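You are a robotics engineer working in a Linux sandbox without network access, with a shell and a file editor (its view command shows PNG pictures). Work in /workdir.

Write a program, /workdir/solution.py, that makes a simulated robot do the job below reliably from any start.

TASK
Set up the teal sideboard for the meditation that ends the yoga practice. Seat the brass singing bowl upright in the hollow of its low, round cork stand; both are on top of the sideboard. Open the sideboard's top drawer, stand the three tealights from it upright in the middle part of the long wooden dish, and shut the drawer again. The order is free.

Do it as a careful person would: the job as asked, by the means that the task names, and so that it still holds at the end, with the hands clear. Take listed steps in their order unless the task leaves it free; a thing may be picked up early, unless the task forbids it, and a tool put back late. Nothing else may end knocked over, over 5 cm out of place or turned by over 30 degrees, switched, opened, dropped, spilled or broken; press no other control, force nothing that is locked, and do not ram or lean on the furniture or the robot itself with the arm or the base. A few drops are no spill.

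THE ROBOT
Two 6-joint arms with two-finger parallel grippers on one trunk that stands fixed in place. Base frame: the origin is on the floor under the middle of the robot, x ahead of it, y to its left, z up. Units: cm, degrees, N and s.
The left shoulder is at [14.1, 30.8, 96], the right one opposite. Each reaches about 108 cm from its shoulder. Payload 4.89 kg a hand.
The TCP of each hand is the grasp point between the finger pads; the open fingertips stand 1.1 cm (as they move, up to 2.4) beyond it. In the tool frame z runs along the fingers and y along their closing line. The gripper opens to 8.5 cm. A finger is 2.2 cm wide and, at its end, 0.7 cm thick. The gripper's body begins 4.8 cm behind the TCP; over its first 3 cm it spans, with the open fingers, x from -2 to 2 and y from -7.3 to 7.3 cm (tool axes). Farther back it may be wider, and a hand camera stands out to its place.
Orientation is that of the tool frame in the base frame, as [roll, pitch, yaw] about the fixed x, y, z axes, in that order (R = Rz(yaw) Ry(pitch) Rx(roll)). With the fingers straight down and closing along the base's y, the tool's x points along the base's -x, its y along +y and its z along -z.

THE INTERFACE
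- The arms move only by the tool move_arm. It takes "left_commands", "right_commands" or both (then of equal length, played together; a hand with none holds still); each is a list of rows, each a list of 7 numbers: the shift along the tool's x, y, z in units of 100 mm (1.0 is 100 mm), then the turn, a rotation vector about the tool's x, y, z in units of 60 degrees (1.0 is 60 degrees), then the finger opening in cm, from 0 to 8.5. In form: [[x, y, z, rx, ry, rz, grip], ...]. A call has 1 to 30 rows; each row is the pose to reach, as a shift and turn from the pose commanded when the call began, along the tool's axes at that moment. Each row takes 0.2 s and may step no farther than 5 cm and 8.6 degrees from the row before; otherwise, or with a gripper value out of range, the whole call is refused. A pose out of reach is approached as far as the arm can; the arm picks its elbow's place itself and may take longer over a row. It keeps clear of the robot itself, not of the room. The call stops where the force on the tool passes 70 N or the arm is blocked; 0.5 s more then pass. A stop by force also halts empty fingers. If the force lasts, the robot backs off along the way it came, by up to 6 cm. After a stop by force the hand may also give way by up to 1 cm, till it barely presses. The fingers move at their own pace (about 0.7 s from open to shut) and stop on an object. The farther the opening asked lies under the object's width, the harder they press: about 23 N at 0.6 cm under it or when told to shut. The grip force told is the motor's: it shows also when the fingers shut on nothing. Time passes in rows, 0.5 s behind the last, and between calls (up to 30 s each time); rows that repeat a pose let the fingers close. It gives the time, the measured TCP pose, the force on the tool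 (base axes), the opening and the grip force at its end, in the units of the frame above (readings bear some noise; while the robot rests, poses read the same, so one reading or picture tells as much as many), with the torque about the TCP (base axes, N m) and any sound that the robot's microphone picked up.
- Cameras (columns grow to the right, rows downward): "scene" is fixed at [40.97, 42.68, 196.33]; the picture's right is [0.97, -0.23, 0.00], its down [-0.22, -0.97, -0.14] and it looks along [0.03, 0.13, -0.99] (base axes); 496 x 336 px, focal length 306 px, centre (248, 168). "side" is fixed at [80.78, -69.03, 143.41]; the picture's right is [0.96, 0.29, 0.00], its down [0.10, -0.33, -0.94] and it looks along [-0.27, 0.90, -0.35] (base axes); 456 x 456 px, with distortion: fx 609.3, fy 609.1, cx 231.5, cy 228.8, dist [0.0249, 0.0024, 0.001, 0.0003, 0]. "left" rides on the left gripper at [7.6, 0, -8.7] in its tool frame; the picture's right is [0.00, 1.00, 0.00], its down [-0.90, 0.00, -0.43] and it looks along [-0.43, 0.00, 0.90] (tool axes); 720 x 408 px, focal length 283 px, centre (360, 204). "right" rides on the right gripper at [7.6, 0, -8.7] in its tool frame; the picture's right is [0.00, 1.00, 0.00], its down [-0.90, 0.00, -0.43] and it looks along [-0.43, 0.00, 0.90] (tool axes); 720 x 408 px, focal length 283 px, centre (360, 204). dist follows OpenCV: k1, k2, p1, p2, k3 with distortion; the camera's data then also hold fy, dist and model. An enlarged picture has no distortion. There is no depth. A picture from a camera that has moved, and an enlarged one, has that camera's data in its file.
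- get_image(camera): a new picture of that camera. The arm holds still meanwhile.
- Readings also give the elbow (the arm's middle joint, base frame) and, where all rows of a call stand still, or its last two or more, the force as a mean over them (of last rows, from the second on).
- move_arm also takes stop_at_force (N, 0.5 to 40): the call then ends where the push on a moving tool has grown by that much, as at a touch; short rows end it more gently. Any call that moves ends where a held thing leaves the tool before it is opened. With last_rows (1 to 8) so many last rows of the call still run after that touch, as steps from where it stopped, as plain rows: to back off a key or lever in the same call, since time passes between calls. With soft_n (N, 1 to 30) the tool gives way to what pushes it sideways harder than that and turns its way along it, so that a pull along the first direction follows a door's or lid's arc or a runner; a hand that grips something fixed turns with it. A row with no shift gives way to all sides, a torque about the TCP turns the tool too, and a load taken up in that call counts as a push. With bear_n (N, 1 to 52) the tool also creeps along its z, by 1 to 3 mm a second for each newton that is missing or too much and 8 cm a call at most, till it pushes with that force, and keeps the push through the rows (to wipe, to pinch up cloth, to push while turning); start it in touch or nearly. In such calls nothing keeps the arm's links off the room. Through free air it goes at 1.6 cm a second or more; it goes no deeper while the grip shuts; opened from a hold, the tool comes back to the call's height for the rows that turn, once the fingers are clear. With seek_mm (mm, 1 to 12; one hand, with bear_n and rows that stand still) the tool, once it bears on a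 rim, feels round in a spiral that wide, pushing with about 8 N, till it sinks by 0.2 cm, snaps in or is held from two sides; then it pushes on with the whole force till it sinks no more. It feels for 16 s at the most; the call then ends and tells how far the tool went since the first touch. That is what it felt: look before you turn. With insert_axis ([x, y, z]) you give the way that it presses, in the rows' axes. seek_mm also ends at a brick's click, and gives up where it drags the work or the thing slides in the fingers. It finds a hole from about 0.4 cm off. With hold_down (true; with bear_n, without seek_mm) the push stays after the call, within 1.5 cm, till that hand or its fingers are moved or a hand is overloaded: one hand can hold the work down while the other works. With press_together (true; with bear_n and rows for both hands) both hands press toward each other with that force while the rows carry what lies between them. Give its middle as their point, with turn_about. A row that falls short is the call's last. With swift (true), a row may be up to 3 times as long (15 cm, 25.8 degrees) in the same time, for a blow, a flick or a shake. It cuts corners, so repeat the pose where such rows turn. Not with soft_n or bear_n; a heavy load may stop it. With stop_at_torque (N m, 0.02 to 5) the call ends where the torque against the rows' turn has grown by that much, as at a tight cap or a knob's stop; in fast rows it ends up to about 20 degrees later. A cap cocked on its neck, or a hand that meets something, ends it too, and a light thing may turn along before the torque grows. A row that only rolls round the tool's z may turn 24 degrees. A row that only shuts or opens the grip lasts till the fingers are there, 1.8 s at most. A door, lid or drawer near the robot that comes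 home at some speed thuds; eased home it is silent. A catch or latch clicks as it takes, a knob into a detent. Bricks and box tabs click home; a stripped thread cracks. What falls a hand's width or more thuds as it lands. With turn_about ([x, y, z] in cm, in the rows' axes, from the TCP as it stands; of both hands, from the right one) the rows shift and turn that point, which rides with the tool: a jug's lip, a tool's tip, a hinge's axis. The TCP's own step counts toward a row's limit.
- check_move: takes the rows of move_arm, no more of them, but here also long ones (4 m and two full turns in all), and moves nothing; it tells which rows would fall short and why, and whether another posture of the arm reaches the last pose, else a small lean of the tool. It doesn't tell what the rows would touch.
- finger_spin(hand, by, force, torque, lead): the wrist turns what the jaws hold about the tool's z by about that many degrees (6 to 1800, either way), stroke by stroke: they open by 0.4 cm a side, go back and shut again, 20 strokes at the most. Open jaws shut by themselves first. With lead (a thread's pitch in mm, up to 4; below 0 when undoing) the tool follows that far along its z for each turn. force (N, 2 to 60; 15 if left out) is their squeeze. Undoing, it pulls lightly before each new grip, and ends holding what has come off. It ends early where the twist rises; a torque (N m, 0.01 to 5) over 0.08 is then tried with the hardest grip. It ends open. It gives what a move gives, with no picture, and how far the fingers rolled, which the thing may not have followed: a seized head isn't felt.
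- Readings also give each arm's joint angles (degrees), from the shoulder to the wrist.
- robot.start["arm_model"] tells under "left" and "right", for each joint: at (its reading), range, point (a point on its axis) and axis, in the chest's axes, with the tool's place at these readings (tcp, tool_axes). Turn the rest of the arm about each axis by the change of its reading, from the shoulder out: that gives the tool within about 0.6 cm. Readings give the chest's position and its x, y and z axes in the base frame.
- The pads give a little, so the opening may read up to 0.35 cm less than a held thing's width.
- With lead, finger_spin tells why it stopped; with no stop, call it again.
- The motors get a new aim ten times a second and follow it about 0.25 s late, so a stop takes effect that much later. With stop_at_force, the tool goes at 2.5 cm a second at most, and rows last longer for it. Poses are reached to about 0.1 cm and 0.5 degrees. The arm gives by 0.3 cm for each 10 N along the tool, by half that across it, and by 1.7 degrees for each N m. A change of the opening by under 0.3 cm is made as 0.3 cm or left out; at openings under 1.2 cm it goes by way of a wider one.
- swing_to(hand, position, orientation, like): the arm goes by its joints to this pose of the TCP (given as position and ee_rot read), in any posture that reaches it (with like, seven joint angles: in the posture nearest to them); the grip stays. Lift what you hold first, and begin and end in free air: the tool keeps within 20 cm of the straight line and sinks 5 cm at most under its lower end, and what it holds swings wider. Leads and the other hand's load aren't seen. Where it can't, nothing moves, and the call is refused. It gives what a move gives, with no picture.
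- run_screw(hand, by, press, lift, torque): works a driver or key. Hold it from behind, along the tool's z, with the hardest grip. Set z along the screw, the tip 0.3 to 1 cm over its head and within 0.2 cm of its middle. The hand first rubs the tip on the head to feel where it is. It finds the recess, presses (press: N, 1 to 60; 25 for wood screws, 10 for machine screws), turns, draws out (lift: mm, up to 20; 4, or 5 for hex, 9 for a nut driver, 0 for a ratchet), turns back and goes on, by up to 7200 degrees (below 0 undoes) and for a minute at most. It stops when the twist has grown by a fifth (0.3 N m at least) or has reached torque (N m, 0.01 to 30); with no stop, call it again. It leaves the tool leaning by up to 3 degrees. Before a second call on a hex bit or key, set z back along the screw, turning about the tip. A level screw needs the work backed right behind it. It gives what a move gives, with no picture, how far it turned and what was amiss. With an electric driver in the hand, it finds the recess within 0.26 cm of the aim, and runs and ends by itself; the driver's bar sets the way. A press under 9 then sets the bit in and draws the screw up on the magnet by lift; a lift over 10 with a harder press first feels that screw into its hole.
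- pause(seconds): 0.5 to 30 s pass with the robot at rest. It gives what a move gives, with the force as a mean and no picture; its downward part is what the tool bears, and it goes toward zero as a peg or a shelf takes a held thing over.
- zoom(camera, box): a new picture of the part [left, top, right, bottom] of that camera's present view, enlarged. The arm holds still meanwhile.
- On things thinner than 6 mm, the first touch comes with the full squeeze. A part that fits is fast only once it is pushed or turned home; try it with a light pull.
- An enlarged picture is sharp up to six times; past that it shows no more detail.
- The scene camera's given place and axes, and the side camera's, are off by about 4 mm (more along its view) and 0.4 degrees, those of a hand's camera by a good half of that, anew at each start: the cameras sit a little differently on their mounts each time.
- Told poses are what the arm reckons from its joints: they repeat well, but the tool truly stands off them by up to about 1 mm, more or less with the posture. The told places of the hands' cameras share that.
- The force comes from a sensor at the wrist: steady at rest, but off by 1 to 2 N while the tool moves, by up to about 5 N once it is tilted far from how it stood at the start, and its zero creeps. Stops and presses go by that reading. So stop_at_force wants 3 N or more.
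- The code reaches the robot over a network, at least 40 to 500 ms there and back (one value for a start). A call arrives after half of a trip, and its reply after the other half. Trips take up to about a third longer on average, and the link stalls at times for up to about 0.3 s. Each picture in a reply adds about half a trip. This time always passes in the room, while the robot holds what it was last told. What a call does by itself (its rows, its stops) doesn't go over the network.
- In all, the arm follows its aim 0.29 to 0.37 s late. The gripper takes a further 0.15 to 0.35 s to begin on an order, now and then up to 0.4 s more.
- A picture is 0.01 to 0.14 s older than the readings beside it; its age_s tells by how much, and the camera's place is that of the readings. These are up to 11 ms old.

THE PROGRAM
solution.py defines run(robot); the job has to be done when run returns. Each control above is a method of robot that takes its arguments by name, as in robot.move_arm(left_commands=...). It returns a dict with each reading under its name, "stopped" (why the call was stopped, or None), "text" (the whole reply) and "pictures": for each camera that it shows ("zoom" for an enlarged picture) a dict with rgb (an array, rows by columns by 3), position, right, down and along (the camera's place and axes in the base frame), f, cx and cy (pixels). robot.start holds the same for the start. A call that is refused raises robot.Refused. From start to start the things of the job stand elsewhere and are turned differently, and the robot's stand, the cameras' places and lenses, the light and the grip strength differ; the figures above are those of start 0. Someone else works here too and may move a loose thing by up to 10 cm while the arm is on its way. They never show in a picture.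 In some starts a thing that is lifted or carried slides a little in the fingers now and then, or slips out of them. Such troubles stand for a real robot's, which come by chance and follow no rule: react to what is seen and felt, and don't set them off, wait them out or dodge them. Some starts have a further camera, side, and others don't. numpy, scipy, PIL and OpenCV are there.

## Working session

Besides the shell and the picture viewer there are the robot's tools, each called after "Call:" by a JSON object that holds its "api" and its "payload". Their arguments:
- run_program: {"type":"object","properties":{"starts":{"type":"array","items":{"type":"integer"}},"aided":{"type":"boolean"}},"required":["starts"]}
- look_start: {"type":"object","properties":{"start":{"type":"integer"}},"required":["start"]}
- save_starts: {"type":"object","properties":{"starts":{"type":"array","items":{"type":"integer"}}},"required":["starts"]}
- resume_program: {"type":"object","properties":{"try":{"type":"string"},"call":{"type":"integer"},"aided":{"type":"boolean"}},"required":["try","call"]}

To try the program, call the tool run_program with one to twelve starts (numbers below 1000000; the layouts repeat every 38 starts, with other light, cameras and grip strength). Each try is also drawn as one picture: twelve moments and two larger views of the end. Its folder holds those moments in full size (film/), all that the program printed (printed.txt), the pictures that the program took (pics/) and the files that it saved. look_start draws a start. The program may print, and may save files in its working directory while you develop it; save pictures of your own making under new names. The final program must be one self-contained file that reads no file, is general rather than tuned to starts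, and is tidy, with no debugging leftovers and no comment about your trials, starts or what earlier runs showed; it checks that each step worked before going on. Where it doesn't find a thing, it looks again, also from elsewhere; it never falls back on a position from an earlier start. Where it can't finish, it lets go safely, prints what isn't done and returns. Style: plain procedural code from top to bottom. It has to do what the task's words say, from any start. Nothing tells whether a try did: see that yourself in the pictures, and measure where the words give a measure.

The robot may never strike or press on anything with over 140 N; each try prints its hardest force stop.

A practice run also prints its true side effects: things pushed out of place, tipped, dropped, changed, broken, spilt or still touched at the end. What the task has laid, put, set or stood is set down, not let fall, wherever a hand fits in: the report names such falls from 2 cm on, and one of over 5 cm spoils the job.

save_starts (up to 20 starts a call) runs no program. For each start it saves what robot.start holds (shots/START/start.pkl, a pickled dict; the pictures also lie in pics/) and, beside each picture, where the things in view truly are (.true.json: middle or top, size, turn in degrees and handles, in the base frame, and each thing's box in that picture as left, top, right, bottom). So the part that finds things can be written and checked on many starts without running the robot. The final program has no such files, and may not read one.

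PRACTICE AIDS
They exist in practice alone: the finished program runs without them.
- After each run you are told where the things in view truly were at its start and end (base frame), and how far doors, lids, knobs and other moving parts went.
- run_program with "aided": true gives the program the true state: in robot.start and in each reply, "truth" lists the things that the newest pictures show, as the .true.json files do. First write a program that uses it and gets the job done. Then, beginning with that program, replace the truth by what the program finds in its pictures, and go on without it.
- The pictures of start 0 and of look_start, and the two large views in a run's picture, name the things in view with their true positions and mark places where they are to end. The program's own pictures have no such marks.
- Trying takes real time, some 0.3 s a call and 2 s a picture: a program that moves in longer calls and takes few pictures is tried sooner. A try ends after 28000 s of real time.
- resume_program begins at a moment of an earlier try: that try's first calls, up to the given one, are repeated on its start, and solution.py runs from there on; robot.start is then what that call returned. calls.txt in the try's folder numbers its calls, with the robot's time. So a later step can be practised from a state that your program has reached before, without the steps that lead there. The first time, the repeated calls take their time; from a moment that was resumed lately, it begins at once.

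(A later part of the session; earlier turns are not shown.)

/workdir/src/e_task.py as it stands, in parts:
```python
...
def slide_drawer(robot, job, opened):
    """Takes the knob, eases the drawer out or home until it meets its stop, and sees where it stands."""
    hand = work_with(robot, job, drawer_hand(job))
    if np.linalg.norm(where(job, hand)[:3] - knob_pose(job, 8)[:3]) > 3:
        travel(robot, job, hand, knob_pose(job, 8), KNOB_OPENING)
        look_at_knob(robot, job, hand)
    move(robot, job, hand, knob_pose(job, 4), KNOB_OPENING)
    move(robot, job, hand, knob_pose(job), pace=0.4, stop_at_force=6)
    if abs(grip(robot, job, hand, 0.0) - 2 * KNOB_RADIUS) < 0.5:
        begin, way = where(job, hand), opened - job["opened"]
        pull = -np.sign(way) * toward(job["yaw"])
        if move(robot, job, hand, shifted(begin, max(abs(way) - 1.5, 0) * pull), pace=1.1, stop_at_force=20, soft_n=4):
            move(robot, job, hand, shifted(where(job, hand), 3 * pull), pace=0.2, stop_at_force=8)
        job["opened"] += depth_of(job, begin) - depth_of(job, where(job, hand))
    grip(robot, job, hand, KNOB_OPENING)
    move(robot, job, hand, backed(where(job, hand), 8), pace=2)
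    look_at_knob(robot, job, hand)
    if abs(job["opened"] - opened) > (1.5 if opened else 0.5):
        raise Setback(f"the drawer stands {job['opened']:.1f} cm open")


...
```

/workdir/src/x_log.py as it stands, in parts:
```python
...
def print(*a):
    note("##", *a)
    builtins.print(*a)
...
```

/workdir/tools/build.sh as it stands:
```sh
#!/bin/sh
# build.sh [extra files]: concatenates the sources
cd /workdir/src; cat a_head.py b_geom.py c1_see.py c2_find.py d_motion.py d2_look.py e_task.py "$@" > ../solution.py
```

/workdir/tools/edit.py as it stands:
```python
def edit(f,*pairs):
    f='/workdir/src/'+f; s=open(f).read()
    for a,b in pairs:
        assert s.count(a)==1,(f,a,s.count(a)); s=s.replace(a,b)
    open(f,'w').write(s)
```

```bash
cd /workdir; python3 tools/summ.py runs/025_start*; python3 - <<'E'
import re,glob,numpy as np
for f in sorted(glob.glob('/workdir/runs/025_*/trace.txt')):
    t=open(f).read()
    F=[np.array(eval(m)) for m in re.findall(r' F (\[[^\]]*\]) w',t)]
    snd=[l[-120:] for l in t.split('\n') if re.search('sound|heard|thud|reach',l)]
    print(f.split('/')[-2],'maxF',max(np.linalg.norm(x) for x in F).round(1),snd[:3], [l.split(' uv ')[0][:30] for l in t.split('\n') if 'stopped' in l and not re.search(r"force': (3.5|8)\}",l)])
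E
```

```text
025_start10 bowl [0. 0.] 95.7 1 seen [[99.8, -1.9, 1.4]] lights [(6.0, -0.1, 0), (-6.0, 0.0, 0), (0.0, 0.0, 0)] drags 2 from [[14, 10], [12, 1], [12, -11]]
025_start18 bowl [0. 0.] 95.6 1 seen [[99.8, -0.1, 1.7]] lights [(5.8, -0.2, 0), (-6.0, -0.1, 0), (-0.3, -0.2, 0)] drags 2 from [[14, 9], [10, -1], [8, -7]]
025_start31 bowl [ 0.  -0.1] 95.7 2 seen [[99.7, -3.0, 0.4]] lights [(-6.2, 0.1, 0), (5.7, -0.1, 0), (-0.4, -0.1, 0)] drags 3 from [[12, 9], [8, -1], [7, -7]]
025_start4 bowl [0. 0.] 95.6 1 seen [[99.7, 0.1, -0.2]] lights [(-0.2, 0.0, 0), (5.9, -0.2, 0), (-6.0, 0.0, 0)] drags 2 from [[10, 11], [9, 1], [14, -6]]
025_start5 bowl [0. 0.] 95.6 0 seen [[99.8, -1.2, 2.7]] lights [(-0.0, -0.2, 0), (5.9, -0.3, 0), (-6.0, -0.1, 0)] drags 2 from [[10, 10], [8, 2], [14, -8]]
025_start6 bowl [0. 0.] 95.7 3 seen [[100.0, 0.6, 1.9]] lights [(5.9, -0.1, 0), (-6.0, -0.1, 0), (-0.0, -0.1, 0)] drags 2 from [[12, 11], [13, -3], [10, -10]]
025_start8 bowl [0. 0.] 95.6 0 seen [[99.7, -0.9, 1.7]] lights [(-6.0, -0.1, 0), (5.9, -0.2, 0), (0.0, 0.0, 0)] drags 3 from [[13, 8], [8, -3], [8, -11]]
025_start9 bowl [0. 0.] 95.6 1 seen [[99.9, -2.5, 4.7]] lights [(-6.0, -0.2, 0), (5.9, -0.1, 0), (-0.1, 0.0, 0)] drags 1 from [[13, 10], [11, -1], [11, -9]]
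025_start10 maxF 8.2 ["changed by as much as was asked; the commanded pose now lies on the row's line, as far along as the tool got heard: thud"] []
025_start18 maxF 8.2 ["changed by as much as was asked; the commanded pose now lies on the row's line, as far along as the tool got heard: thud"] []
025_start31 maxF 6.7 [] []
025_start4 maxF 7.7 ["changed by as much as was asked; the commanded pose now lies on the row's line, as far along as the tool got heard: thud"] []
025_start5 maxF 6.4 [] []
025_start6 maxF 6.6 [] []
025_start8 maxF 6.6 [] []
025_start9 maxF 5.8 ["changed by as much as was asked; the commanded pose now lies on the row's line, as far along as the tool got heard: thud"] []
```

View /workdir/runs/025_start18/film.png

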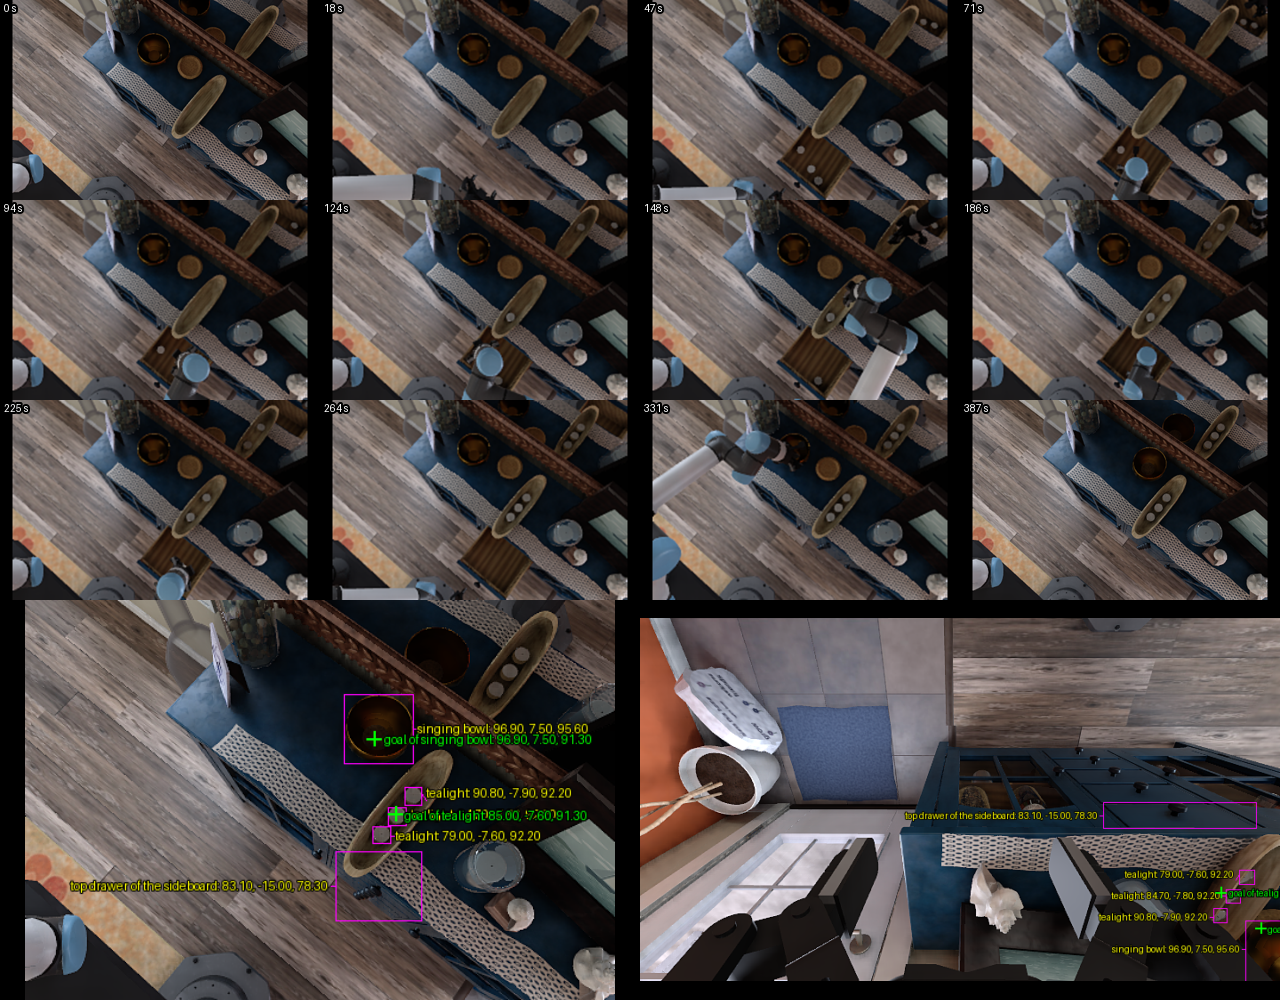

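```bash
cd /workdir; for s in 10 18 4 9; do grep -B2 "thud" runs/025_start$s/trace.txt | cut -c1-150; done; for s in 5 6; do grep -B1 "force': 8} stop" runs/025_start$s/trace.txt | cut -c1-150; done
```

```text
108 t 275.6 l 2 [44.7, -15.06, 80.06, 0.1, 38.2, 0.2] uv (-24.38, 0.0) F [0.2, -2.1, -0.7] w 3.68 {} 
109 t 285.4 l 22 [67.0, -15.06, 80.01, -0.2, 38.4, 0.8] uv (-2.08, -0.03) F [-3.2, -3.8, -1.9] w 3.68 {'stop_at_force': 20, 'soft_n': 4} 
110 t 288.6 l 17 [68.73, -15.04, 79.99, -0.2, 38.5, 0.8] uv (-0.35, -0.01) F [-0.2, -1.1, -1.1] w 3.68 {'stop_at_force': 8} stopped in row 13 (left ha
109 t 270.5 l 2 [44.9, -15.06, 80.01, -0.0, 38.1, 0.1] uv (-24.35, 0.05) F [-0.5, 1.4, 0.7] w 3.67 {} 
110 t 280.2 l 22 [67.17, -15.03, 79.96, -1.2, 38.3, -1.3] uv (-2.08, 0.05) F [-3.3, 4.3, 0.4] w 3.67 {'stop_at_force': 20, 'soft_n': 4} 
111 t 283.2 l 16 [68.87, -15.01, 79.95, -1.2, 38.4, -1.5] uv (-0.38, 0.06) F [-2.3, 0.4, 0.6] w 3.67 {'stop_at_force': 8} stopped in row 12 (left hand
110 t 288.0 l 2 [39.65, -10.04, 80.02, 0.1, 38.2, -0.1] uv (-24.42, 0.06) F [-0.6, 4.1, 0.1] w 3.7 {} 
111 t 297.9 l 22 [62.03, -10.02, 79.93, -0.0, 38.2, 0.0] uv (-2.04, 0.1) F [-2.9, 3.8, -1.3] w 3.7 {'stop_at_force': 20, 'soft_n': 4} 
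112 t 301.3 l 17 [63.81, -10.01, 79.87, 0.1, 38.2, -0.1] uv (-0.26, 0.11) F [-1.1, 2.7, -1.1] w 3.7 {'stop_at_force': 8} stopped in row 13 (left hand)
93 t 215.7 l 2 [34.54, -15.0, 79.96, 0.2, 37.8, 0.2] uv (-24.48, -0.0) F [-0.6, -1.0, 1.8] w 3.68 {} 
94 t 225.5 l 22 [56.92, -15.04, 79.93, 1.2, 37.6, 2.5] uv (-2.1, -0.04) F [-4.1, 2.8, 1.3] w 3.68 {'stop_at_force': 20, 'soft_n': 4} 
95 t 228.8 l 17 [58.62, -15.04, 79.91, 1.6, 37.5, 3.0] uv (-0.4, -0.04) F [-1.4, 0.1, 1.5] w 3.68 {'stop_at_force': 8} stopped in row 13 (left hand): 
12 t 38.0 l 22 [41.2, -9.97, 80.03, -1.6, 38.6, -1.4] uv (-22.95, 0.0) F [6.3, 1.2, 0.6] w 3.69 {'stop_at_force': 20, 'soft_n': 4} 
13 t 41.0 l 16 [39.67, -9.93, 80.02, -1.7, 38.5, -1.9] uv (-24.48, 0.04) F [6.3, -1.1, 0.7] w 3.69 {'stop_at_force': 8} stopped in row 12 (left hand):
--
108 t 265.1 l 22 [61.99, -10.0, 79.97, 0.5, 37.7, 2.0] uv (-2.16, -0.03) F [0.8, -4.8, 0.4] w 3.69 {'stop_at_force': 20, 'soft_n': 4} 
109 t 268.5 l 17 [63.76, -10.04, 79.98, 0.5, 37.6, 2.4] uv (-0.39, -0.07) F [2.5, -3.4, 0.2] w 3.69 {'stop_at_force': 8} stopped in row 14 (left hand)
12 t 42.3 l 22 [36.14, -10.09, 79.97, 0.8, 38.0, 1.2] uv (-22.89, 0.02) F [1.9, 1.3, 1.8] w 3.68 {'stop_at_force': 20, 'soft_n': 4} 
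13 t 45.6 l 16 [34.51, -10.09, 79.95, 1.0, 38.1, 1.3] uv (-24.52, 0.02) F [0.0, 0.7, -0.3] w 3.68 {'stop_at_force': 8} stopped in row 12 (left hand): 
--
105 t 281.8 l 22 [56.89, -10.11, 80.01, 0.4, 38.0, 1.5] uv (-2.14, -0.0) F [-4.1, 0.9, -1.3] w 3.68 {'stop_at_force': 20, 'soft_n': 4} 
106 t 285.2 l 17 [58.58, -10.11, 79.98, 0.4, 38.1, 1.9] uv (-0.45, 0.0) F [-1.9, -0.6, -1.9] w 3.68 {'stop_at_force': 8} stopped in row 13 (left hand)
```

```bash
cd /workdir; python3 - <<'E'
import sys; sys.path.insert(0,'tools')
from edit import edit
edit('e_task.py',("3 * pull), pace=0.2, stop_at_force=8)","3 * pull), pace=0.08, stop_at_force=8)"))
E
tools/build.sh x_log.py
```

```text
(no output)
```

Call:
{"api": "run_program", "payload": {"starts": [76,87,88,89,90,91,92,93,95,96,97,98], "aided": true}}

```text
start 76: the program ran to its end; ended at 440 s after 181 calls; force stops 0; side effects: none; picture: runs/026_start76/film.png
truly, at the start (base frame, cm): singing bowl middle [44.5, 81.3, 94.7], turned -45.0 degrees; bowl ring top [67.7, 75.8, 91.3], turned 18.0 degrees; top drawer of the sideboard middle [69.3, 48.2, 78.3], slid to 0.0 (shut 0.0, open 24.0); long dish top [62.0, 55.7, 91.3], turned -45.0 degrees; long wooden dish middle [62.0, 55.7, 93.0], turned -45.0 degrees
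truly, at the end (base frame, cm): singing bowl middle [64.3, 72.6, 95.6], turned -40.0 degrees; bowl ring top [64.3, 72.6, 91.3], turned 18.0 degrees; top drawer of the sideboard middle [69.3, 48.2, 78.3], slid to 0.0 (shut 0.0, open 24.0); tealight middle [66.2, 51.5, 92.1], turned -86.0 degrees; long dish top [62.0, 55.7, 91.3], turned -45.0 degrees; tealight middle [57.7, 59.8, 92.1], turned 57.0 degrees; tealight middle [62.0, 55.6, 92.1], turned 91.0 degrees; long wooden dish middle [62.0, 55.7, 93.0], turned -45.0 degrees
truly, parts that move: top drawer of the sideboard slides from 0 (shut) to 240 (open) mm: 0 at the start, 0 to 240 on the way, 0 at the end; second drawer of the sideboard slides from 0 (shut) to 240 (open) mm: 0 at the start, 0 to 0 on the way, 0 at the end; middle drawer of the sideboard slides from 0 (shut) to 240 (open) mm: 0 at the start, 0 to 0 on the way, 0 at the end; left glass door of the sideboard turns from 0 (shut) to 105 (open) degrees: 0 at the start, 0 to 0 on the way, 0 at the end; right glass door of the sideboard turns from 0 (shut) to 105 (open) degrees: 0 at the start, 0 to 0 on the way, 0 at the end

start 87: the program ran to its end; ended at 357 s after 151 calls; force stops 0; side effects: none; picture: runs/026_start87/film.png
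truly, at the start (base frame, cm): singing bowl middle [80.4, 25.9, 94.7], turned -76.0 degrees; bowl ring top [87.0, -2.4, 91.3], turned -115.0 degrees; top drawer of the sideboard middle [73.1, -15.0, 78.3], slid to 0.0 (shut 0.0, open 24.0); long dish top [73.2, -4.5, 91.3], turned -90.0 degrees; lace runner middle [64.8, -17.3, 90.5], its own corners [[60.4, 36.9, 90.6], [59.9, -71.0, 90.6], [68.4, -71.5, 90.6], [68.8, 36.5, 90.6]], 100% lying open; round white shell middle [72.0, -39.8, 99.9], turned -165.0 degrees; candle glass middle [76.2, -29.2, 98.0], turned -90.0 degrees; pale blue candle middle [76.2, -29.2, 96.6], turned -90.0 degrees
truly, at the end (base frame, cm): singing bowl middle [87.1, -2.4, 95.6], turned -71.0 degrees; bowl ring top [87.1, -2.4, 91.3], turned -115.0 degrees; top drawer of the sideboard middle [73.1, -15.0, 78.3], slid to 0.0 (shut 0.0, open 24.0); tealight middle [72.9, -10.3, 92.1], turned 128.0 degrees; long dish top [73.2, -4.5, 91.3], turned -90.0 degrees; tealight middle [73.3, 1.6, 92.1], turned -152.0 degrees; tealight middle [73.1, -4.1, 92.1], turned -46.0 degrees; white conch shell middle [72.7, -60.3, 96.8], turned -145.0 degrees; carved stopper middle [85.0, 75.0, 102.1], turned -90.0 degrees; ink flower tile middle [76.6, 44.5, 98.7], turned -122.0 degrees; cork lid middle [87.5, 46.0, 126.6], turned -90.0 degrees; round white shell middle [72.0, -39.8, 99.9], turned -165.0 degrees; blue speckled glass ball middle [87.5, 46.0, 133.9], turned -90.0 degrees
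truly, parts that move: top drawer of the sideboard slides from 0 (shut) to 240 (open) mm: 0 at the start, 0 to 240 on the way, 0 at the end; second drawer of the sideboard slides from 0 (shut) to 240 (open) mm: 0 at the start, 0 to 0 on the way, 0 at the end; middle drawer of the sideboard slides from 0 (shut) to 240 (open) mm: 0 at the start, 0 to 0 on the way, 0 at the end; right glass door of the sideboard turns from 0 (shut) to 105 (open) degrees: 0 at the start, 0 to 0 on the way, 0 at the end; left glass door of the sideboard turns from 0 (shut) to 105 (open) degrees: 0 at the start, 0 to 0 on the way, 0 at the end

start 88: the program ran to its end; ended at 623 s after 245 calls; force stops 0; side effects: none; picture: runs/026_start88/film.png
truly, at the start (base frame, cm): singing bowl middle [98.8, 22.5, 94.7], turned 17.0 degrees; bowl ring top [96.5, 3.0, 91.3], turned -90.0 degrees; top drawer of the sideboard middle [83.1, -15.0, 78.3], slid to 0.0 (shut 0.0, open 24.0); long dish top [83.2, -4.5, 91.3], turned -90.0 degrees; lace runner middle [74.8, -17.3, 90.5], its own corners [[70.4, 36.9, 90.6], [69.9, -71.0, 90.6], [78.4, -71.5, 90.6], [78.8, 36.5, 90.6]], 100% lying open; round white shell middle [82.0, -39.8, 99.9], turned -165.0 degrees
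truly, at the end (base frame, cm): singing bowl middle [98.8, 22.5, 94.7], turned 17.0 degrees; bowl ring top [96.5, 3.0, 91.3], turned -90.0 degrees; top drawer of the sideboard middle [83.1, -15.0, 78.3], slid to 0.0 (shut 0.0, open 24.0); tealight middle [83.1, -10.5, 92.1], turned 43.0 degrees; long dish top [83.2, -4.5, 91.3], turned -90.0 degrees; tealight middle [83.1, -4.4, 92.1], turned 138.0 degrees; tealight middle [83.2, 1.5, 92.1], turned 44.0 degrees
truly, parts that move: top drawer of the sideboard slides from 0 (shut) to 240 (open) mm: 0 at the start, 0 to 240 on the way, 0 at the end; second drawer of the sideboard slides from 0 (shut) to 240 (open) mm: 0 at the start, 0 to 0 on the way, 0 at the end; middle drawer of the sideboard slides from 0 (shut) to 240 (open) mm: 0 at the start, 0 to 0 on the way, 0 at the end; right glass door of the sideboard turns from 0 (shut) to 105 (open) degrees: 0 at the start, 0 to 0 on the way, 0 at the end; left glass door of the sideboard turns from 0 (shut) to 105 (open) degrees: 0 at the start, 0 to 0 on the way, 0 at the end
Setback: the stand is not where it was.
Setback: the stand is not where it was.
Setback: the stand is not where it was.
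Setback: the stand is not where it was.
Setback: the stand is not where it was.
Setback: the stand is not where it was.
Setback: the stand is not where it was.
Setback: the stand is not where it was.
Setback: the stand is not where it was.
Setback: the stand is not where it was.
Not done: the singing bowl is not seated in its stand.

start 89: the program ran to its end; ended at 264 s after 121 calls; force stops 0; side effects: none; picture: runs/026_start89/film.png
truly, at the start (base frame, cm): singing bowl middle [89.0, 20.7, 94.7], turned 165.0 degrees; bowl ring top [89.8, 1.1, 91.3], turned -10.0 degrees; top drawer of the sideboard middle [73.1, -20.0, 78.3], slid to 0.0 (shut 0.0, open 24.0); long dish top [69.7, -6.4, 91.4], turned -86.0 degrees; round white shell middle [72.0, -44.8, 99.9], turned -165.0 degrees; candle glass middle [76.2, -34.2, 98.0], turned -90.0 degrees; pale blue candle middle [76.2, -34.2, 96.6], turned -90.0 degrees; small wooden plinth middle [72.5, -44.2, 93.6], turned -100.0 degrees; lace runner middle [64.8, -22.3, 90.5], its own corners [[60.4, 31.9, 90.6], [59.9, -76.0, 90.6], [68.4, -76.5, 90.6], [68.8, 31.5, 90.6]], 100% lying open; sailboat picture in the dark frame middle [88.5, -52.0, 107.8], turned -97.0 degrees; white conch shell middle [72.7, -65.3, 96.8], turned -145.0 degrees; long wooden dish middle [69.7, -6.4, 93.1], turned -86.0 degrees
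truly, at the end (base frame, cm): singing bowl middle [87.2, 1.1, 95.6], turned 169.0 degrees; bowl ring top [87.2, 1.1, 91.3], turned -10.0 degrees; top drawer of the sideboard middle [49.4, -20.0, 78.3], slid to 23.75 (shut 0.0, open 24.0); tealight middle [48.3, -11.3, 75.3], turned 90.0 degrees; long dish top [69.7, -6.4, 91.4], turned -86.0 degrees; tealight middle [45.1, -20.0, 75.3], turned -125.0 degrees; tealight middle [45.6, -28.6, 75.3], turned -122.0 degrees; white conch shell middle [72.7, -65.3, 96.8], turned -145.0 degrees; round white shell middle [72.0, -44.8, 99.9], turned -165.0 degrees; carved stopper middle [85.0, 70.0, 102.1], turned -90.0 degrees; sailboat picture in the dark frame middle [88.5, -52.0, 107.8], turned -97.0 degrees
truly, parts that move: top drawer of the sideboard slides from 0 (shut) to 240 (open) mm: 0 at the start, 0 to 237.5 on the way, 237.5 at the end; second drawer of the sideboard slides from 0 (shut) to 240 (open) mm: 0 at the start, 0 to 0 on the way, 0 at the end; middle drawer of the sideboard slides from 0 (shut) to 240 (open) mm: 0 at the start, 0 to 0 on the way, 0 at the end
Setback: the left arm does not reach.
Setback: the left arm does not reach.
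Setback: the left arm does not reach.
Setback: the drawer stands 0.0 cm open.
Setback: the drawer stands 0.0 cm open.
Setback: the drawer stands 0.0 cm open.
Setback: the drawer stands 0.0 cm open.
Not done: 0 of the 3 tealights stand in the dish's middle part.

start 90: the program ran to its end; ended at 424 s after 161 calls; force stops 0; side effects: none; picture: runs/026_start90/film.png
truly, at the start (base frame, cm): singing bowl middle [84.7, 31.4, 94.7], turned -83.0 degrees; bowl ring top [90.5, 13.2, 91.3], turned -119.0 degrees; top drawer of the sideboard middle [73.1, -10.0, 78.3], slid to 0.0 (shut 0.0, open 24.0); long dish top [73.2, 0.5, 91.3], turned -90.0 degrees; lace runner middle [64.8, -12.3, 90.5], its own corners [[60.4, 41.9, 90.6], [59.9, -66.0, 90.6], [68.4, -66.5, 90.6], [68.8, 41.5, 90.6]], 100% lying open; round white shell middle [72.0, -34.8, 99.9], turned -165.0 degrees; candle glass middle [76.2, -24.2, 98.0], turned -90.0 degrees; pale blue candle middle [76.2, -24.2, 96.6], turned -90.0 degrees; long wooden dish middle [73.2, 0.5, 93.0], turned -90.0 degrees; ink flower tile middle [76.6, 49.5, 98.7], turned -122.0 degrees; small wooden plinth middle [72.5, -34.2, 93.6], turned -100.0 degrees
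truly, at the end (base frame, cm): singing bowl middle [87.2, 13.2, 95.6], turned -78.0 degrees; bowl ring top [87.2, 13.2, 91.3], turned -119.0 degrees; top drawer of the sideboard middle [73.1, -10.0, 78.3], slid to 0.0 (shut 0.0, open 24.0); tealight middle [73.1, 6.5, 92.1], turned 125.0 degrees; long dish top [73.2, 0.5, 91.3], turned -90.0 degrees; tealight middle [73.1, -5.5, 92.1], turned -11.0 degrees; tealight middle [73.1, 0.4, 92.1], turned -154.0 degrees; white conch shell middle [72.7, -55.3, 96.8], turned -145.0 degrees; ink flower tile middle [76.6, 49.5, 98.7], turned -122.0 degrees; cork lid middle [87.5, 51.0, 126.6], turned -90.0 degrees; blue speckled glass ball middle [87.5, 51.0, 133.9], turned -90.0 degrees
truly, parts that move: top drawer of the sideboard slides from 0 (shut) to 240 (open) mm: 0 at the start, 0 to 240 on the way, 0 at the end; second drawer of the sideboard slides from 0 (shut) to 240 (open) mm: 0 at the start, 0 to 0 on the way, 0 at the end; middle drawer of the sideboard slides from 0 (shut) to 240 (open) mm: 0 at the start, 0 to 0 on the way, 0 at the end; left glass door of the sideboard turns from 0 (shut) to 105 (open) degrees: 0 at the start, 0 to 0 on the way, 0 at the end; right glass door of the sideboard turns from 0 (shut) to 105 (open) degrees: 0 at the start, 0 to 0 on the way, 0 at the end

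start 91: the program ran to its end; ended at 375 s after 159 calls; force stops 0; side effects: none; picture: runs/026_start91/film.png
truly, at the start (base frame, cm): singing bowl middle [84.0, 21.0, 94.7], turned -90.0 degrees; bowl ring top [93.1, 2.5, 91.3], turned -27.0 degrees; top drawer of the sideboard middle [78.1, -20.0, 78.3], slid to 0.0 (shut 0.0, open 24.0); long dish top [78.2, -9.5, 91.3], turned -90.0 degrees; lace runner middle [69.8, -22.3, 90.5], its own corners [[65.4, 31.9, 90.6], [64.9, -76.0, 90.6], [73.4, -76.5, 90.6], [73.8, 31.5, 90.6]], 100% lying open
truly, at the end (base frame, cm): singing bowl middle [92.0, 2.6, 95.7], turned -84.0 degrees; bowl ring top [92.0, 2.6, 91.3], turned -27.0 degrees; top drawer of the sideboard middle [78.1, -20.0, 78.3], slid to 0.0 (shut 0.0, open 24.0); tealight middle [78.1, -15.5, 92.1], turned 153.0 degrees; long dish top [78.2, -9.5, 91.3], turned -90.0 degrees; tealight middle [78.1, -9.5, 92.1], turned 170.0 degrees; tealight middle [78.1, -3.5, 92.1], turned 64.0 degrees; white conch shell middle [77.7, -65.3, 96.8], turned -145.0 degrees; round white shell middle [77.0, -44.8, 99.9], turned -165.0 degrees
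truly, parts that move: top drawer of the sideboard slides from 0 (shut) to 240 (open) mm: 0 at the start, 0 to 240 on the way, 0 at the end; second drawer of the sideboard slides from 0 (shut) to 240 (open) mm: 0 at the start, 0 to 0 on the way, 0 at the end; middle drawer of the sideboard slides from 0 (shut) to 240 (open) mm: 0 at the start, 0 to 0 on the way, 0 at the end; right glass door of the sideboard turns from 0 (shut) to 105 (open) degrees: 0 at the start, 0 to 0 on the way, 0 at the end; left glass door of the sideboard turns from 0 (shut) to 105 (open) degrees: 0 at the start, 0 to 0 on the way, 0 at the end

start 92: the program ran to its end; ended at 439 s after 163 calls; force stops 0; side effects: none; picture: runs/026_start92/film.png
truly, at the start (base frame, cm): singing bowl middle [86.6, 31.4, 94.7], turned 82.0 degrees; bowl ring top [90.8, 14.2, 91.3], turned -10.0 degrees; top drawer of the sideboard middle [73.1, -10.0, 78.3], slid to 0.0 (shut 0.0, open 24.0); long dish top [73.2, 0.5, 91.3], turned -90.0 degrees; round white shell middle [72.0, -34.8, 99.9], turned -165.0 degrees; lace runner middle [64.8, -12.3, 90.5], its own corners [[60.4, 41.9, 90.6], [59.9, -66.0, 90.6], [68.4, -66.5, 90.6], [68.8, 41.5, 90.6]], 100% lying open; candle glass middle [76.2, -24.2, 98.0], turned -90.0 degrees; pale blue candle middle [76.2, -24.2, 96.6], turned -90.0 degrees; small wooden plinth middle [72.5, -34.2, 93.6], turned -100.0 degrees; long wooden dish middle [73.2, 0.5, 93.0], turned -90.0 degrees; sailboat picture in the dark frame middle [88.5, -42.0, 107.8], turned -97.0 degrees; white conch shell middle [72.7, -55.3, 96.8], turned -145.0 degrees
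truly, at the end (base frame, cm): singing bowl middle [87.2, 14.2, 95.7], turned 84.0 degrees; bowl ring top [87.2, 14.1, 91.3], turned -11.0 degrees; top drawer of the sideboard middle [73.1, -10.0, 78.3], slid to -0.0 (shut 0.0, open 24.0); tealight middle [73.2, 0.6, 92.1], turned -136.0 degrees; long dish top [73.2, 0.5, 91.3], turned -90.0 degrees; tealight middle [73.0, -5.4, 92.1], turned -70.0 degrees; tealight middle [73.1, 6.5, 92.1], turned 137.0 degrees; white conch shell middle [72.7, -55.3, 96.8], turned -145.0 degrees; ink flower tile middle [76.6, 49.5, 98.7], turned -122.0 degrees; cork lid middle [87.5, 51.0, 126.6], turned -90.0 degrees; blue speckled glass ball middle [87.5, 51.0, 133.9], turned -90.0 degrees; carved stopper middle [85.0, 80.0, 102.1], turned -90.0 degrees
truly, parts that move: top drawer of the sideboard slides from 0 (shut) to 240 (open) mm: 0 at the start, 0 to 240 on the way, -0 at the end; second drawer of the sideboard slides from 0 (shut) to 240 (open) mm: 0 at the start, 0 to 0 on the way, 0 at the end; middle drawer of the sideboard slides from 0 (shut) to 240 (open) mm: 0 at the start, 0 to 0 on the way, 0 at the end; left glass door of the sideboard turns from 0 (shut) to 105 (open) degrees: 0 at the start, 0 to 0 on the way, 0 at the end

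start 93: the program ran to its end; ended at 441 s after 168 calls; force stops 0; side effects: none; picture: runs/026_start93/film.png
truly, at the start (base frame, cm): singing bowl middle [87.7, 30.8, 94.7], turned -90.0 degrees; bowl ring top [99.4, 15.4, 91.3], turned -88.0 degrees; top drawer of the sideboard middle [83.1, -10.0, 78.3], slid to 0.0 (shut 0.0, open 24.0); long dish top [83.2, 0.5, 91.3], turned -90.0 degrees; round white shell middle [82.0, -34.8, 99.9], turned -165.0 degrees; lace runner middle [74.8, -12.3, 90.5], its own corners [[70.4, 41.9, 90.6], [69.9, -66.0, 90.6], [78.4, -66.5, 90.6], [78.8, 41.5, 90.6]], 100% lying open; small wooden plinth middle [82.5, -34.2, 93.6], turned -100.0 degrees; candle glass middle [86.2, -24.2, 98.0], turned -90.0 degrees; pale blue candle middle [86.2, -24.2, 96.6], turned -90.0 degrees
truly, at the end (base frame, cm): singing bowl middle [97.5, 15.3, 95.9], turned -87.0 degrees; bowl ring top [97.4, 15.3, 91.3], turned -86.0 degrees; top drawer of the sideboard middle [83.1, -10.0, 78.3], slid to -0.0 (shut 0.0, open 24.0); tealight middle [83.3, -5.6, 92.1], turned 150.0 degrees; long dish top [83.2, 0.5, 91.3], turned -90.0 degrees; tealight middle [83.2, 6.3, 92.1], turned 29.0 degrees; tealight middle [83.2, 0.4, 92.1], turned 179.0 degrees
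truly, parts that move: top drawer of the sideboard slides from 0 (shut) to 240 (open) mm: 0 at the start, 0 to 240 on the way, -0 at the end; second drawer of the sideboard slides from 0 (shut) to 240 (open) mm: 0 at the start, 0 to 0 on the way, 0 at the end; middle drawer of the sideboard slides from 0 (shut) to 240 (open) mm: 0 at the start, 0 to 0 on the way, 0 at the end; left glass door of the sideboard turns from 0 (shut) to 105 (open) degrees: 0 at the start, 0 to 0 on the way, 0 at the end; right glass door of the sideboard turns from 0 (shut) to 105 (open) degrees: 0 at the start, 0 to 0 on the way, 0 at the end

start 95: the program ran to its end; ended at 375 s after 161 calls; force stops 0; side effects: none; picture: runs/026_start95/film.png
truly, at the start (base frame, cm): singing bowl middle [92.0, 29.3, 94.7], turned -6.0 degrees; bowl ring top [96.4, 5.8, 91.3], turned -137.0 degrees; top drawer of the sideboard middle [78.1, -10.0, 78.3], slid to 0.0 (shut 0.0, open 24.0); long dish top [78.2, 0.5, 91.3], turned -90.0 degrees; lace runner middle [69.8, -12.3, 90.5], its own corners [[65.4, 41.9, 90.6], [64.9, -66.0, 90.6], [73.4, -66.5, 90.6], [73.8, 41.5, 90.6]], 100% lying open; ink flower tile middle [81.6, 49.5, 98.7], turned -122.0 degrees
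truly, at the end (base frame, cm): singing bowl middle [92.2, 5.9, 95.6], turned 0.0 degrees; bowl ring top [92.2, 5.9, 91.3], turned -137.0 degrees; top drawer of the sideboard middle [78.1, -10.0, 78.3], slid to 0.0 (shut 0.0, open 24.0); tealight middle [78.2, 0.8, 92.1], turned 55.0 degrees; long dish top [78.2, 0.5, 91.3], turned -90.0 degrees; tealight middle [78.1, -5.4, 92.1], turned 60.0 degrees; tealight middle [78.0, 6.6, 92.1], turned 60.0 degrees; white conch shell middle [77.7, -55.3, 96.8], turned -145.0 degrees; ink flower tile middle [81.6, 49.5, 98.7], turned -122.0 degrees
truly, parts that move: top drawer of the sideboard slides from 0 (shut) to 240 (open) mm: 0 at the start, 0 to 240 on the way, 0 at the end; second drawer of the sideboard slides from 0 (shut) to 240 (open) mm: 0 at the start, 0 to 0 on the way, 0 at the end; middle drawer of the sideboard slides from 0 (shut) to 240 (open) mm: 0 at the start, 0 to 0 on the way, 0 at the end; left glass door of the sideboard turns from 0 (shut) to 105 (open) degrees: 0 at the start, 0 to 0 on the way, 0 at the end
Setback: the bowl is not where it was.

start 96: the program ran to its end; ended at 499 s after 196 calls; force stops 0; side effects: none; picture: runs/026_start96/film.png
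truly, at the start (base frame, cm): singing bowl middle [92.3, 27.7, 94.7], turned 0.0 degrees; bowl ring top [93.6, -1.1, 91.3], turned -37.0 degrees; top drawer of the sideboard middle [78.1, -15.0, 78.3], slid to 0.0 (shut 0.0, open 24.0); long dish top [78.2, -4.5, 91.3], turned -90.0 degrees; round white shell middle [77.0, -39.8, 99.9], turned -165.0 degrees; lace runner middle [69.8, -17.3, 90.5], its own corners [[65.4, 36.9, 90.6], [64.9, -71.0, 90.6], [73.4, -71.5, 90.6], [73.8, 36.5, 90.6]], 100% lying open; candle glass middle [81.2, -29.2, 98.0], turned -90.0 degrees; pale blue candle middle [81.2, -29.2, 96.6], turned -90.0 degrees; small wooden plinth middle [77.5, -39.2, 93.6], turned -100.0 degrees
truly, at the end (base frame, cm): singing bowl middle [92.2, -1.1, 95.7], turned 5.0 degrees; bowl ring top [92.1, -1.1, 91.3], turned -37.0 degrees; top drawer of the sideboard middle [78.1, -15.0, 78.3], slid to -0.0 (shut 0.0, open 24.0); tealight middle [78.2, 1.7, 92.1], turned 58.0 degrees; long dish top [78.2, -4.5, 91.3], turned -90.0 degrees; tealight middle [77.9, -4.1, 92.1], turned -138.0 degrees; tealight middle [78.1, -10.4, 92.1], turned 133.0 degrees; white conch shell middle [77.7, -60.3, 96.8], turned -145.0 degrees
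truly, parts that move: top drawer of the sideboard slides from 0 (shut) to 240 (open) mm: 0 at the start, 0 to 240 on the way, -0 at the end; second drawer of the sideboard slides from 0 (shut) to 240 (open) mm: 0 at the start, 0 to 0 on the way, 0 at the end; middle drawer of the sideboard slides from 0 (shut) to 240 (open) mm: 0 at the start, 0 to 0 on the way, 0 at the end; left glass door of the sideboard turns from 0 (shut) to 105 (open) degrees: 0 at the start, 0 to 0 on the way, 0 at the end; right glass door of the sideboard turns from 0 (shut) to 105 (open) degrees: 0 at the start, 0 to 0 on the way, 0 at the end
Setback: the tealight is not where it was.

start 97: the program ran to its end; ended at 453 s after 188 calls; force stops 0; side effects: none; picture: runs/026_start97/film.png
truly, at the start (base frame, cm): singing bowl middle [89.8, 27.8, 94.7], turned -175.0 degrees; bowl ring top [95.3, 4.0, 91.3], turned -34.0 degrees; top drawer of the sideboard middle [78.1, -15.0, 78.3], slid to 0.0 (shut 0.0, open 24.0); long dish top [76.6, -0.5, 91.3], turned 90.0 degrees; round white shell middle [77.0, -39.8, 99.9], turned -165.0 degrees; lace runner middle [69.8, -17.3, 90.5], its own corners [[65.4, 36.9, 90.6], [64.9, -71.0, 90.6], [73.4, -71.5, 90.6], [73.8, 36.5, 90.6]], 100% lying open; candle glass middle [81.2, -29.2, 98.0], turned -90.0 degrees; pale blue candle middle [81.2, -29.2, 96.6], turned -90.0 degrees; small wooden plinth middle [77.5, -39.2, 93.6], turned -100.0 degrees; sailboat picture in the dark frame middle [93.5, -47.0, 107.8], turned -97.0 degrees
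truly, at the end (base frame, cm): singing bowl middle [91.8, 4.0, 95.6], turned -172.0 degrees; bowl ring top [91.8, 3.9, 91.3], turned -34.0 degrees; top drawer of the sideboard middle [78.1, -15.0, 78.3], slid to -0.0 (shut 0.0, open 24.0); tealight middle [76.5, -6.6, 92.1], turned -42.0 degrees; long dish top [76.6, -0.5, 91.3], turned 90.0 degrees; tealight middle [76.6, 5.4, 92.1], turned 63.0 degrees; tealight middle [76.8, -0.7, 92.1], turned 153.0 degrees; white conch shell middle [77.7, -60.3, 96.8], turned -145.0 degrees
truly, parts that move: top drawer of the sideboard slides from 0 (shut) to 240 (open) mm: 0 at the start, 0 to 240 on the way, -0 at the end; second drawer of the sideboard slides from 0 (shut) to 240 (open) mm: 0 at the start, 0 to 0 on the way, 0 at the end; middle drawer of the sideboard slides from 0 (shut) to 240 (open) mm: 0 at the start, 0 to 0 on the way, 0 at the end; left glass door of the sideboard turns from 0 (shut) to 105 (open) degrees: 0 at the start, 0 to 0 on the way, 0 at the end; right glass door of the sideboard turns from 0 (shut) to 105 (open) degrees: 0 at the start, 0 to 0 on the way, 0 at the end

start 98: the program ran to its end; ended at 337 s after 148 calls; force stops 0; side effects: none; picture: runs/026_start98/film.png
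truly, at the start (base frame, cm): singing bowl middle [80.6, 24.7, 94.7], turned -10.0 degrees; bowl ring top [88.6, 4.5, 91.3], turned 23.0 degrees; top drawer of the sideboard middle [73.1, -15.0, 78.3], slid to 0.0 (shut 0.0, open 24.0); long dish top [73.2, -4.5, 91.3], turned -90.0 degrees; lace runner middle [64.8, -17.3, 90.5], its own corners [[60.4, 36.9, 90.6], [59.9, -71.0, 90.6], [68.4, -71.5, 90.6], [68.8, 36.5, 90.6]], 100% lying open; round white shell middle [72.0, -39.8, 99.9], turned -165.0 degrees; candle glass middle [76.2, -29.2, 98.0], turned -90.0 degrees; pale blue candle middle [76.2, -29.2, 96.6], turned -90.0 degrees; small wooden plinth middle [72.5, -39.2, 93.6], turned -100.0 degrees; long wooden dish middle [73.2, -4.5, 93.0], turned -90.0 degrees; sailboat picture in the dark frame middle [88.5, -47.0, 107.8], turned -97.0 degrees
truly, at the end (base frame, cm): singing bowl middle [87.2, 4.5, 95.7], turned -6.0 degrees; bowl ring top [87.2, 4.5, 91.3], turned 24.0 degrees; top drawer of the sideboard middle [73.1, -15.0, 78.3], slid to -0.0 (shut 0.0, open 24.0); tealight middle [73.1, -10.5, 92.1], turned -16.0 degrees; long dish top [73.2, -4.5, 91.3], turned -90.0 degrees; tealight middle [73.1, 1.5, 92.1], turned -152.0 degrees; tealight middle [73.2, -4.5, 92.1], turned 9.0 degrees; white conch shell middle [72.7, -60.3, 96.8], turned -145.0 degrees; ink flower tile middle [76.6, 44.5, 98.7], turned -122.0 degrees; round white shell middle [72.0, -39.8, 99.9], turned -165.0 degrees
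truly, parts that move: top drawer of the sideboard slides from 0 (shut) to 240 (open) mm: 0 at the start, 0 to 240 on the way, -0 at the end; second drawer of the sideboard slides from 0 (shut) to 240 (open) mm: 0 at the start, 0 to 0 on the way, 0 at the end; middle drawer of the sideboard slides from 0 (shut) to 240 (open) mm: 0 at the start, 0 to 0 on the way, 0 at the end; left glass door of the sideboard turns from 0 (shut) to 105 (open) degrees: 0 at the start, 0 to 0 on the way, 0 at the end; right glass door of the sideboard turns from 0 (shut) to 105 (open) degrees: 0 at the start, 0 to 0 on the way, 0 at the end
```

```bash
cd /workdir; ls; ls src tools runs | head -120; wc -l src/*.py
```

```text
old
pics
runs
shots
solution.py
src
start0
tools
trace.txt
view
runs:
003_start1
004_start1
005_start1
006_start1
007_start7
008_start7
009_start1
010_start0
010_start1
011_start1
012_start1
013_start1
014_start25
015_start25
016_start9
017_start0
017_start18
017_start34
017_start7
020_start0
020_start13
020_start18
020_start21
020_start27
020_start35
020_start62
020_start75
021_start0
021_start7
022_start7
023_start7
024_start0
024_start1
024_start2
024_start3
025_start10
025_start18
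025_start31
025_start4
025_start5
025_start6
025_start8
025_start9
026_start76
026_start87
026_start88
026_start89
026_start90
026_start91
026_start92
026_start93
026_start95
026_start96
026_start97
026_start98

src:
a_head.py
b_geom.py
c1_see.py
c2_find.py
d2_look.py
d_motion.py
e_task.py
x_log.py
x_only_bowl.py
x_p2.py
x_probe.py
x_truth.py

tools:
build.sh
cam.py
edit.py
g.py
lib0.py
mont.py
runlog.py
shots.py
summ.py
t_b.py
t_cres.py
t_draw.py
t_feas.py
t_feas2.py
t_front.py
t_front2.py
t_geom.py
t_hand.py
t_held.py
t_map.py
t_mount.py
t_open.py
t_outline.py
t_ov.py
t_over.py
t_res.py
t_res2.py
t_res3.py
t_shape.py
t_survey.py
   49 src/a_head.py
  214 src/b_geom.py
  123 src/c1_see.py
  155 src/c2_find.py
   54 src/d2_look.py
  132 src/d_motion.py
  492 src/e_task.py
   57 src/x_log.py
    7 src/x_only_bowl.py
   16 src/x_p2.py
   14 src/x_probe.py
   36 src/x_truth.py
 1349 total
```

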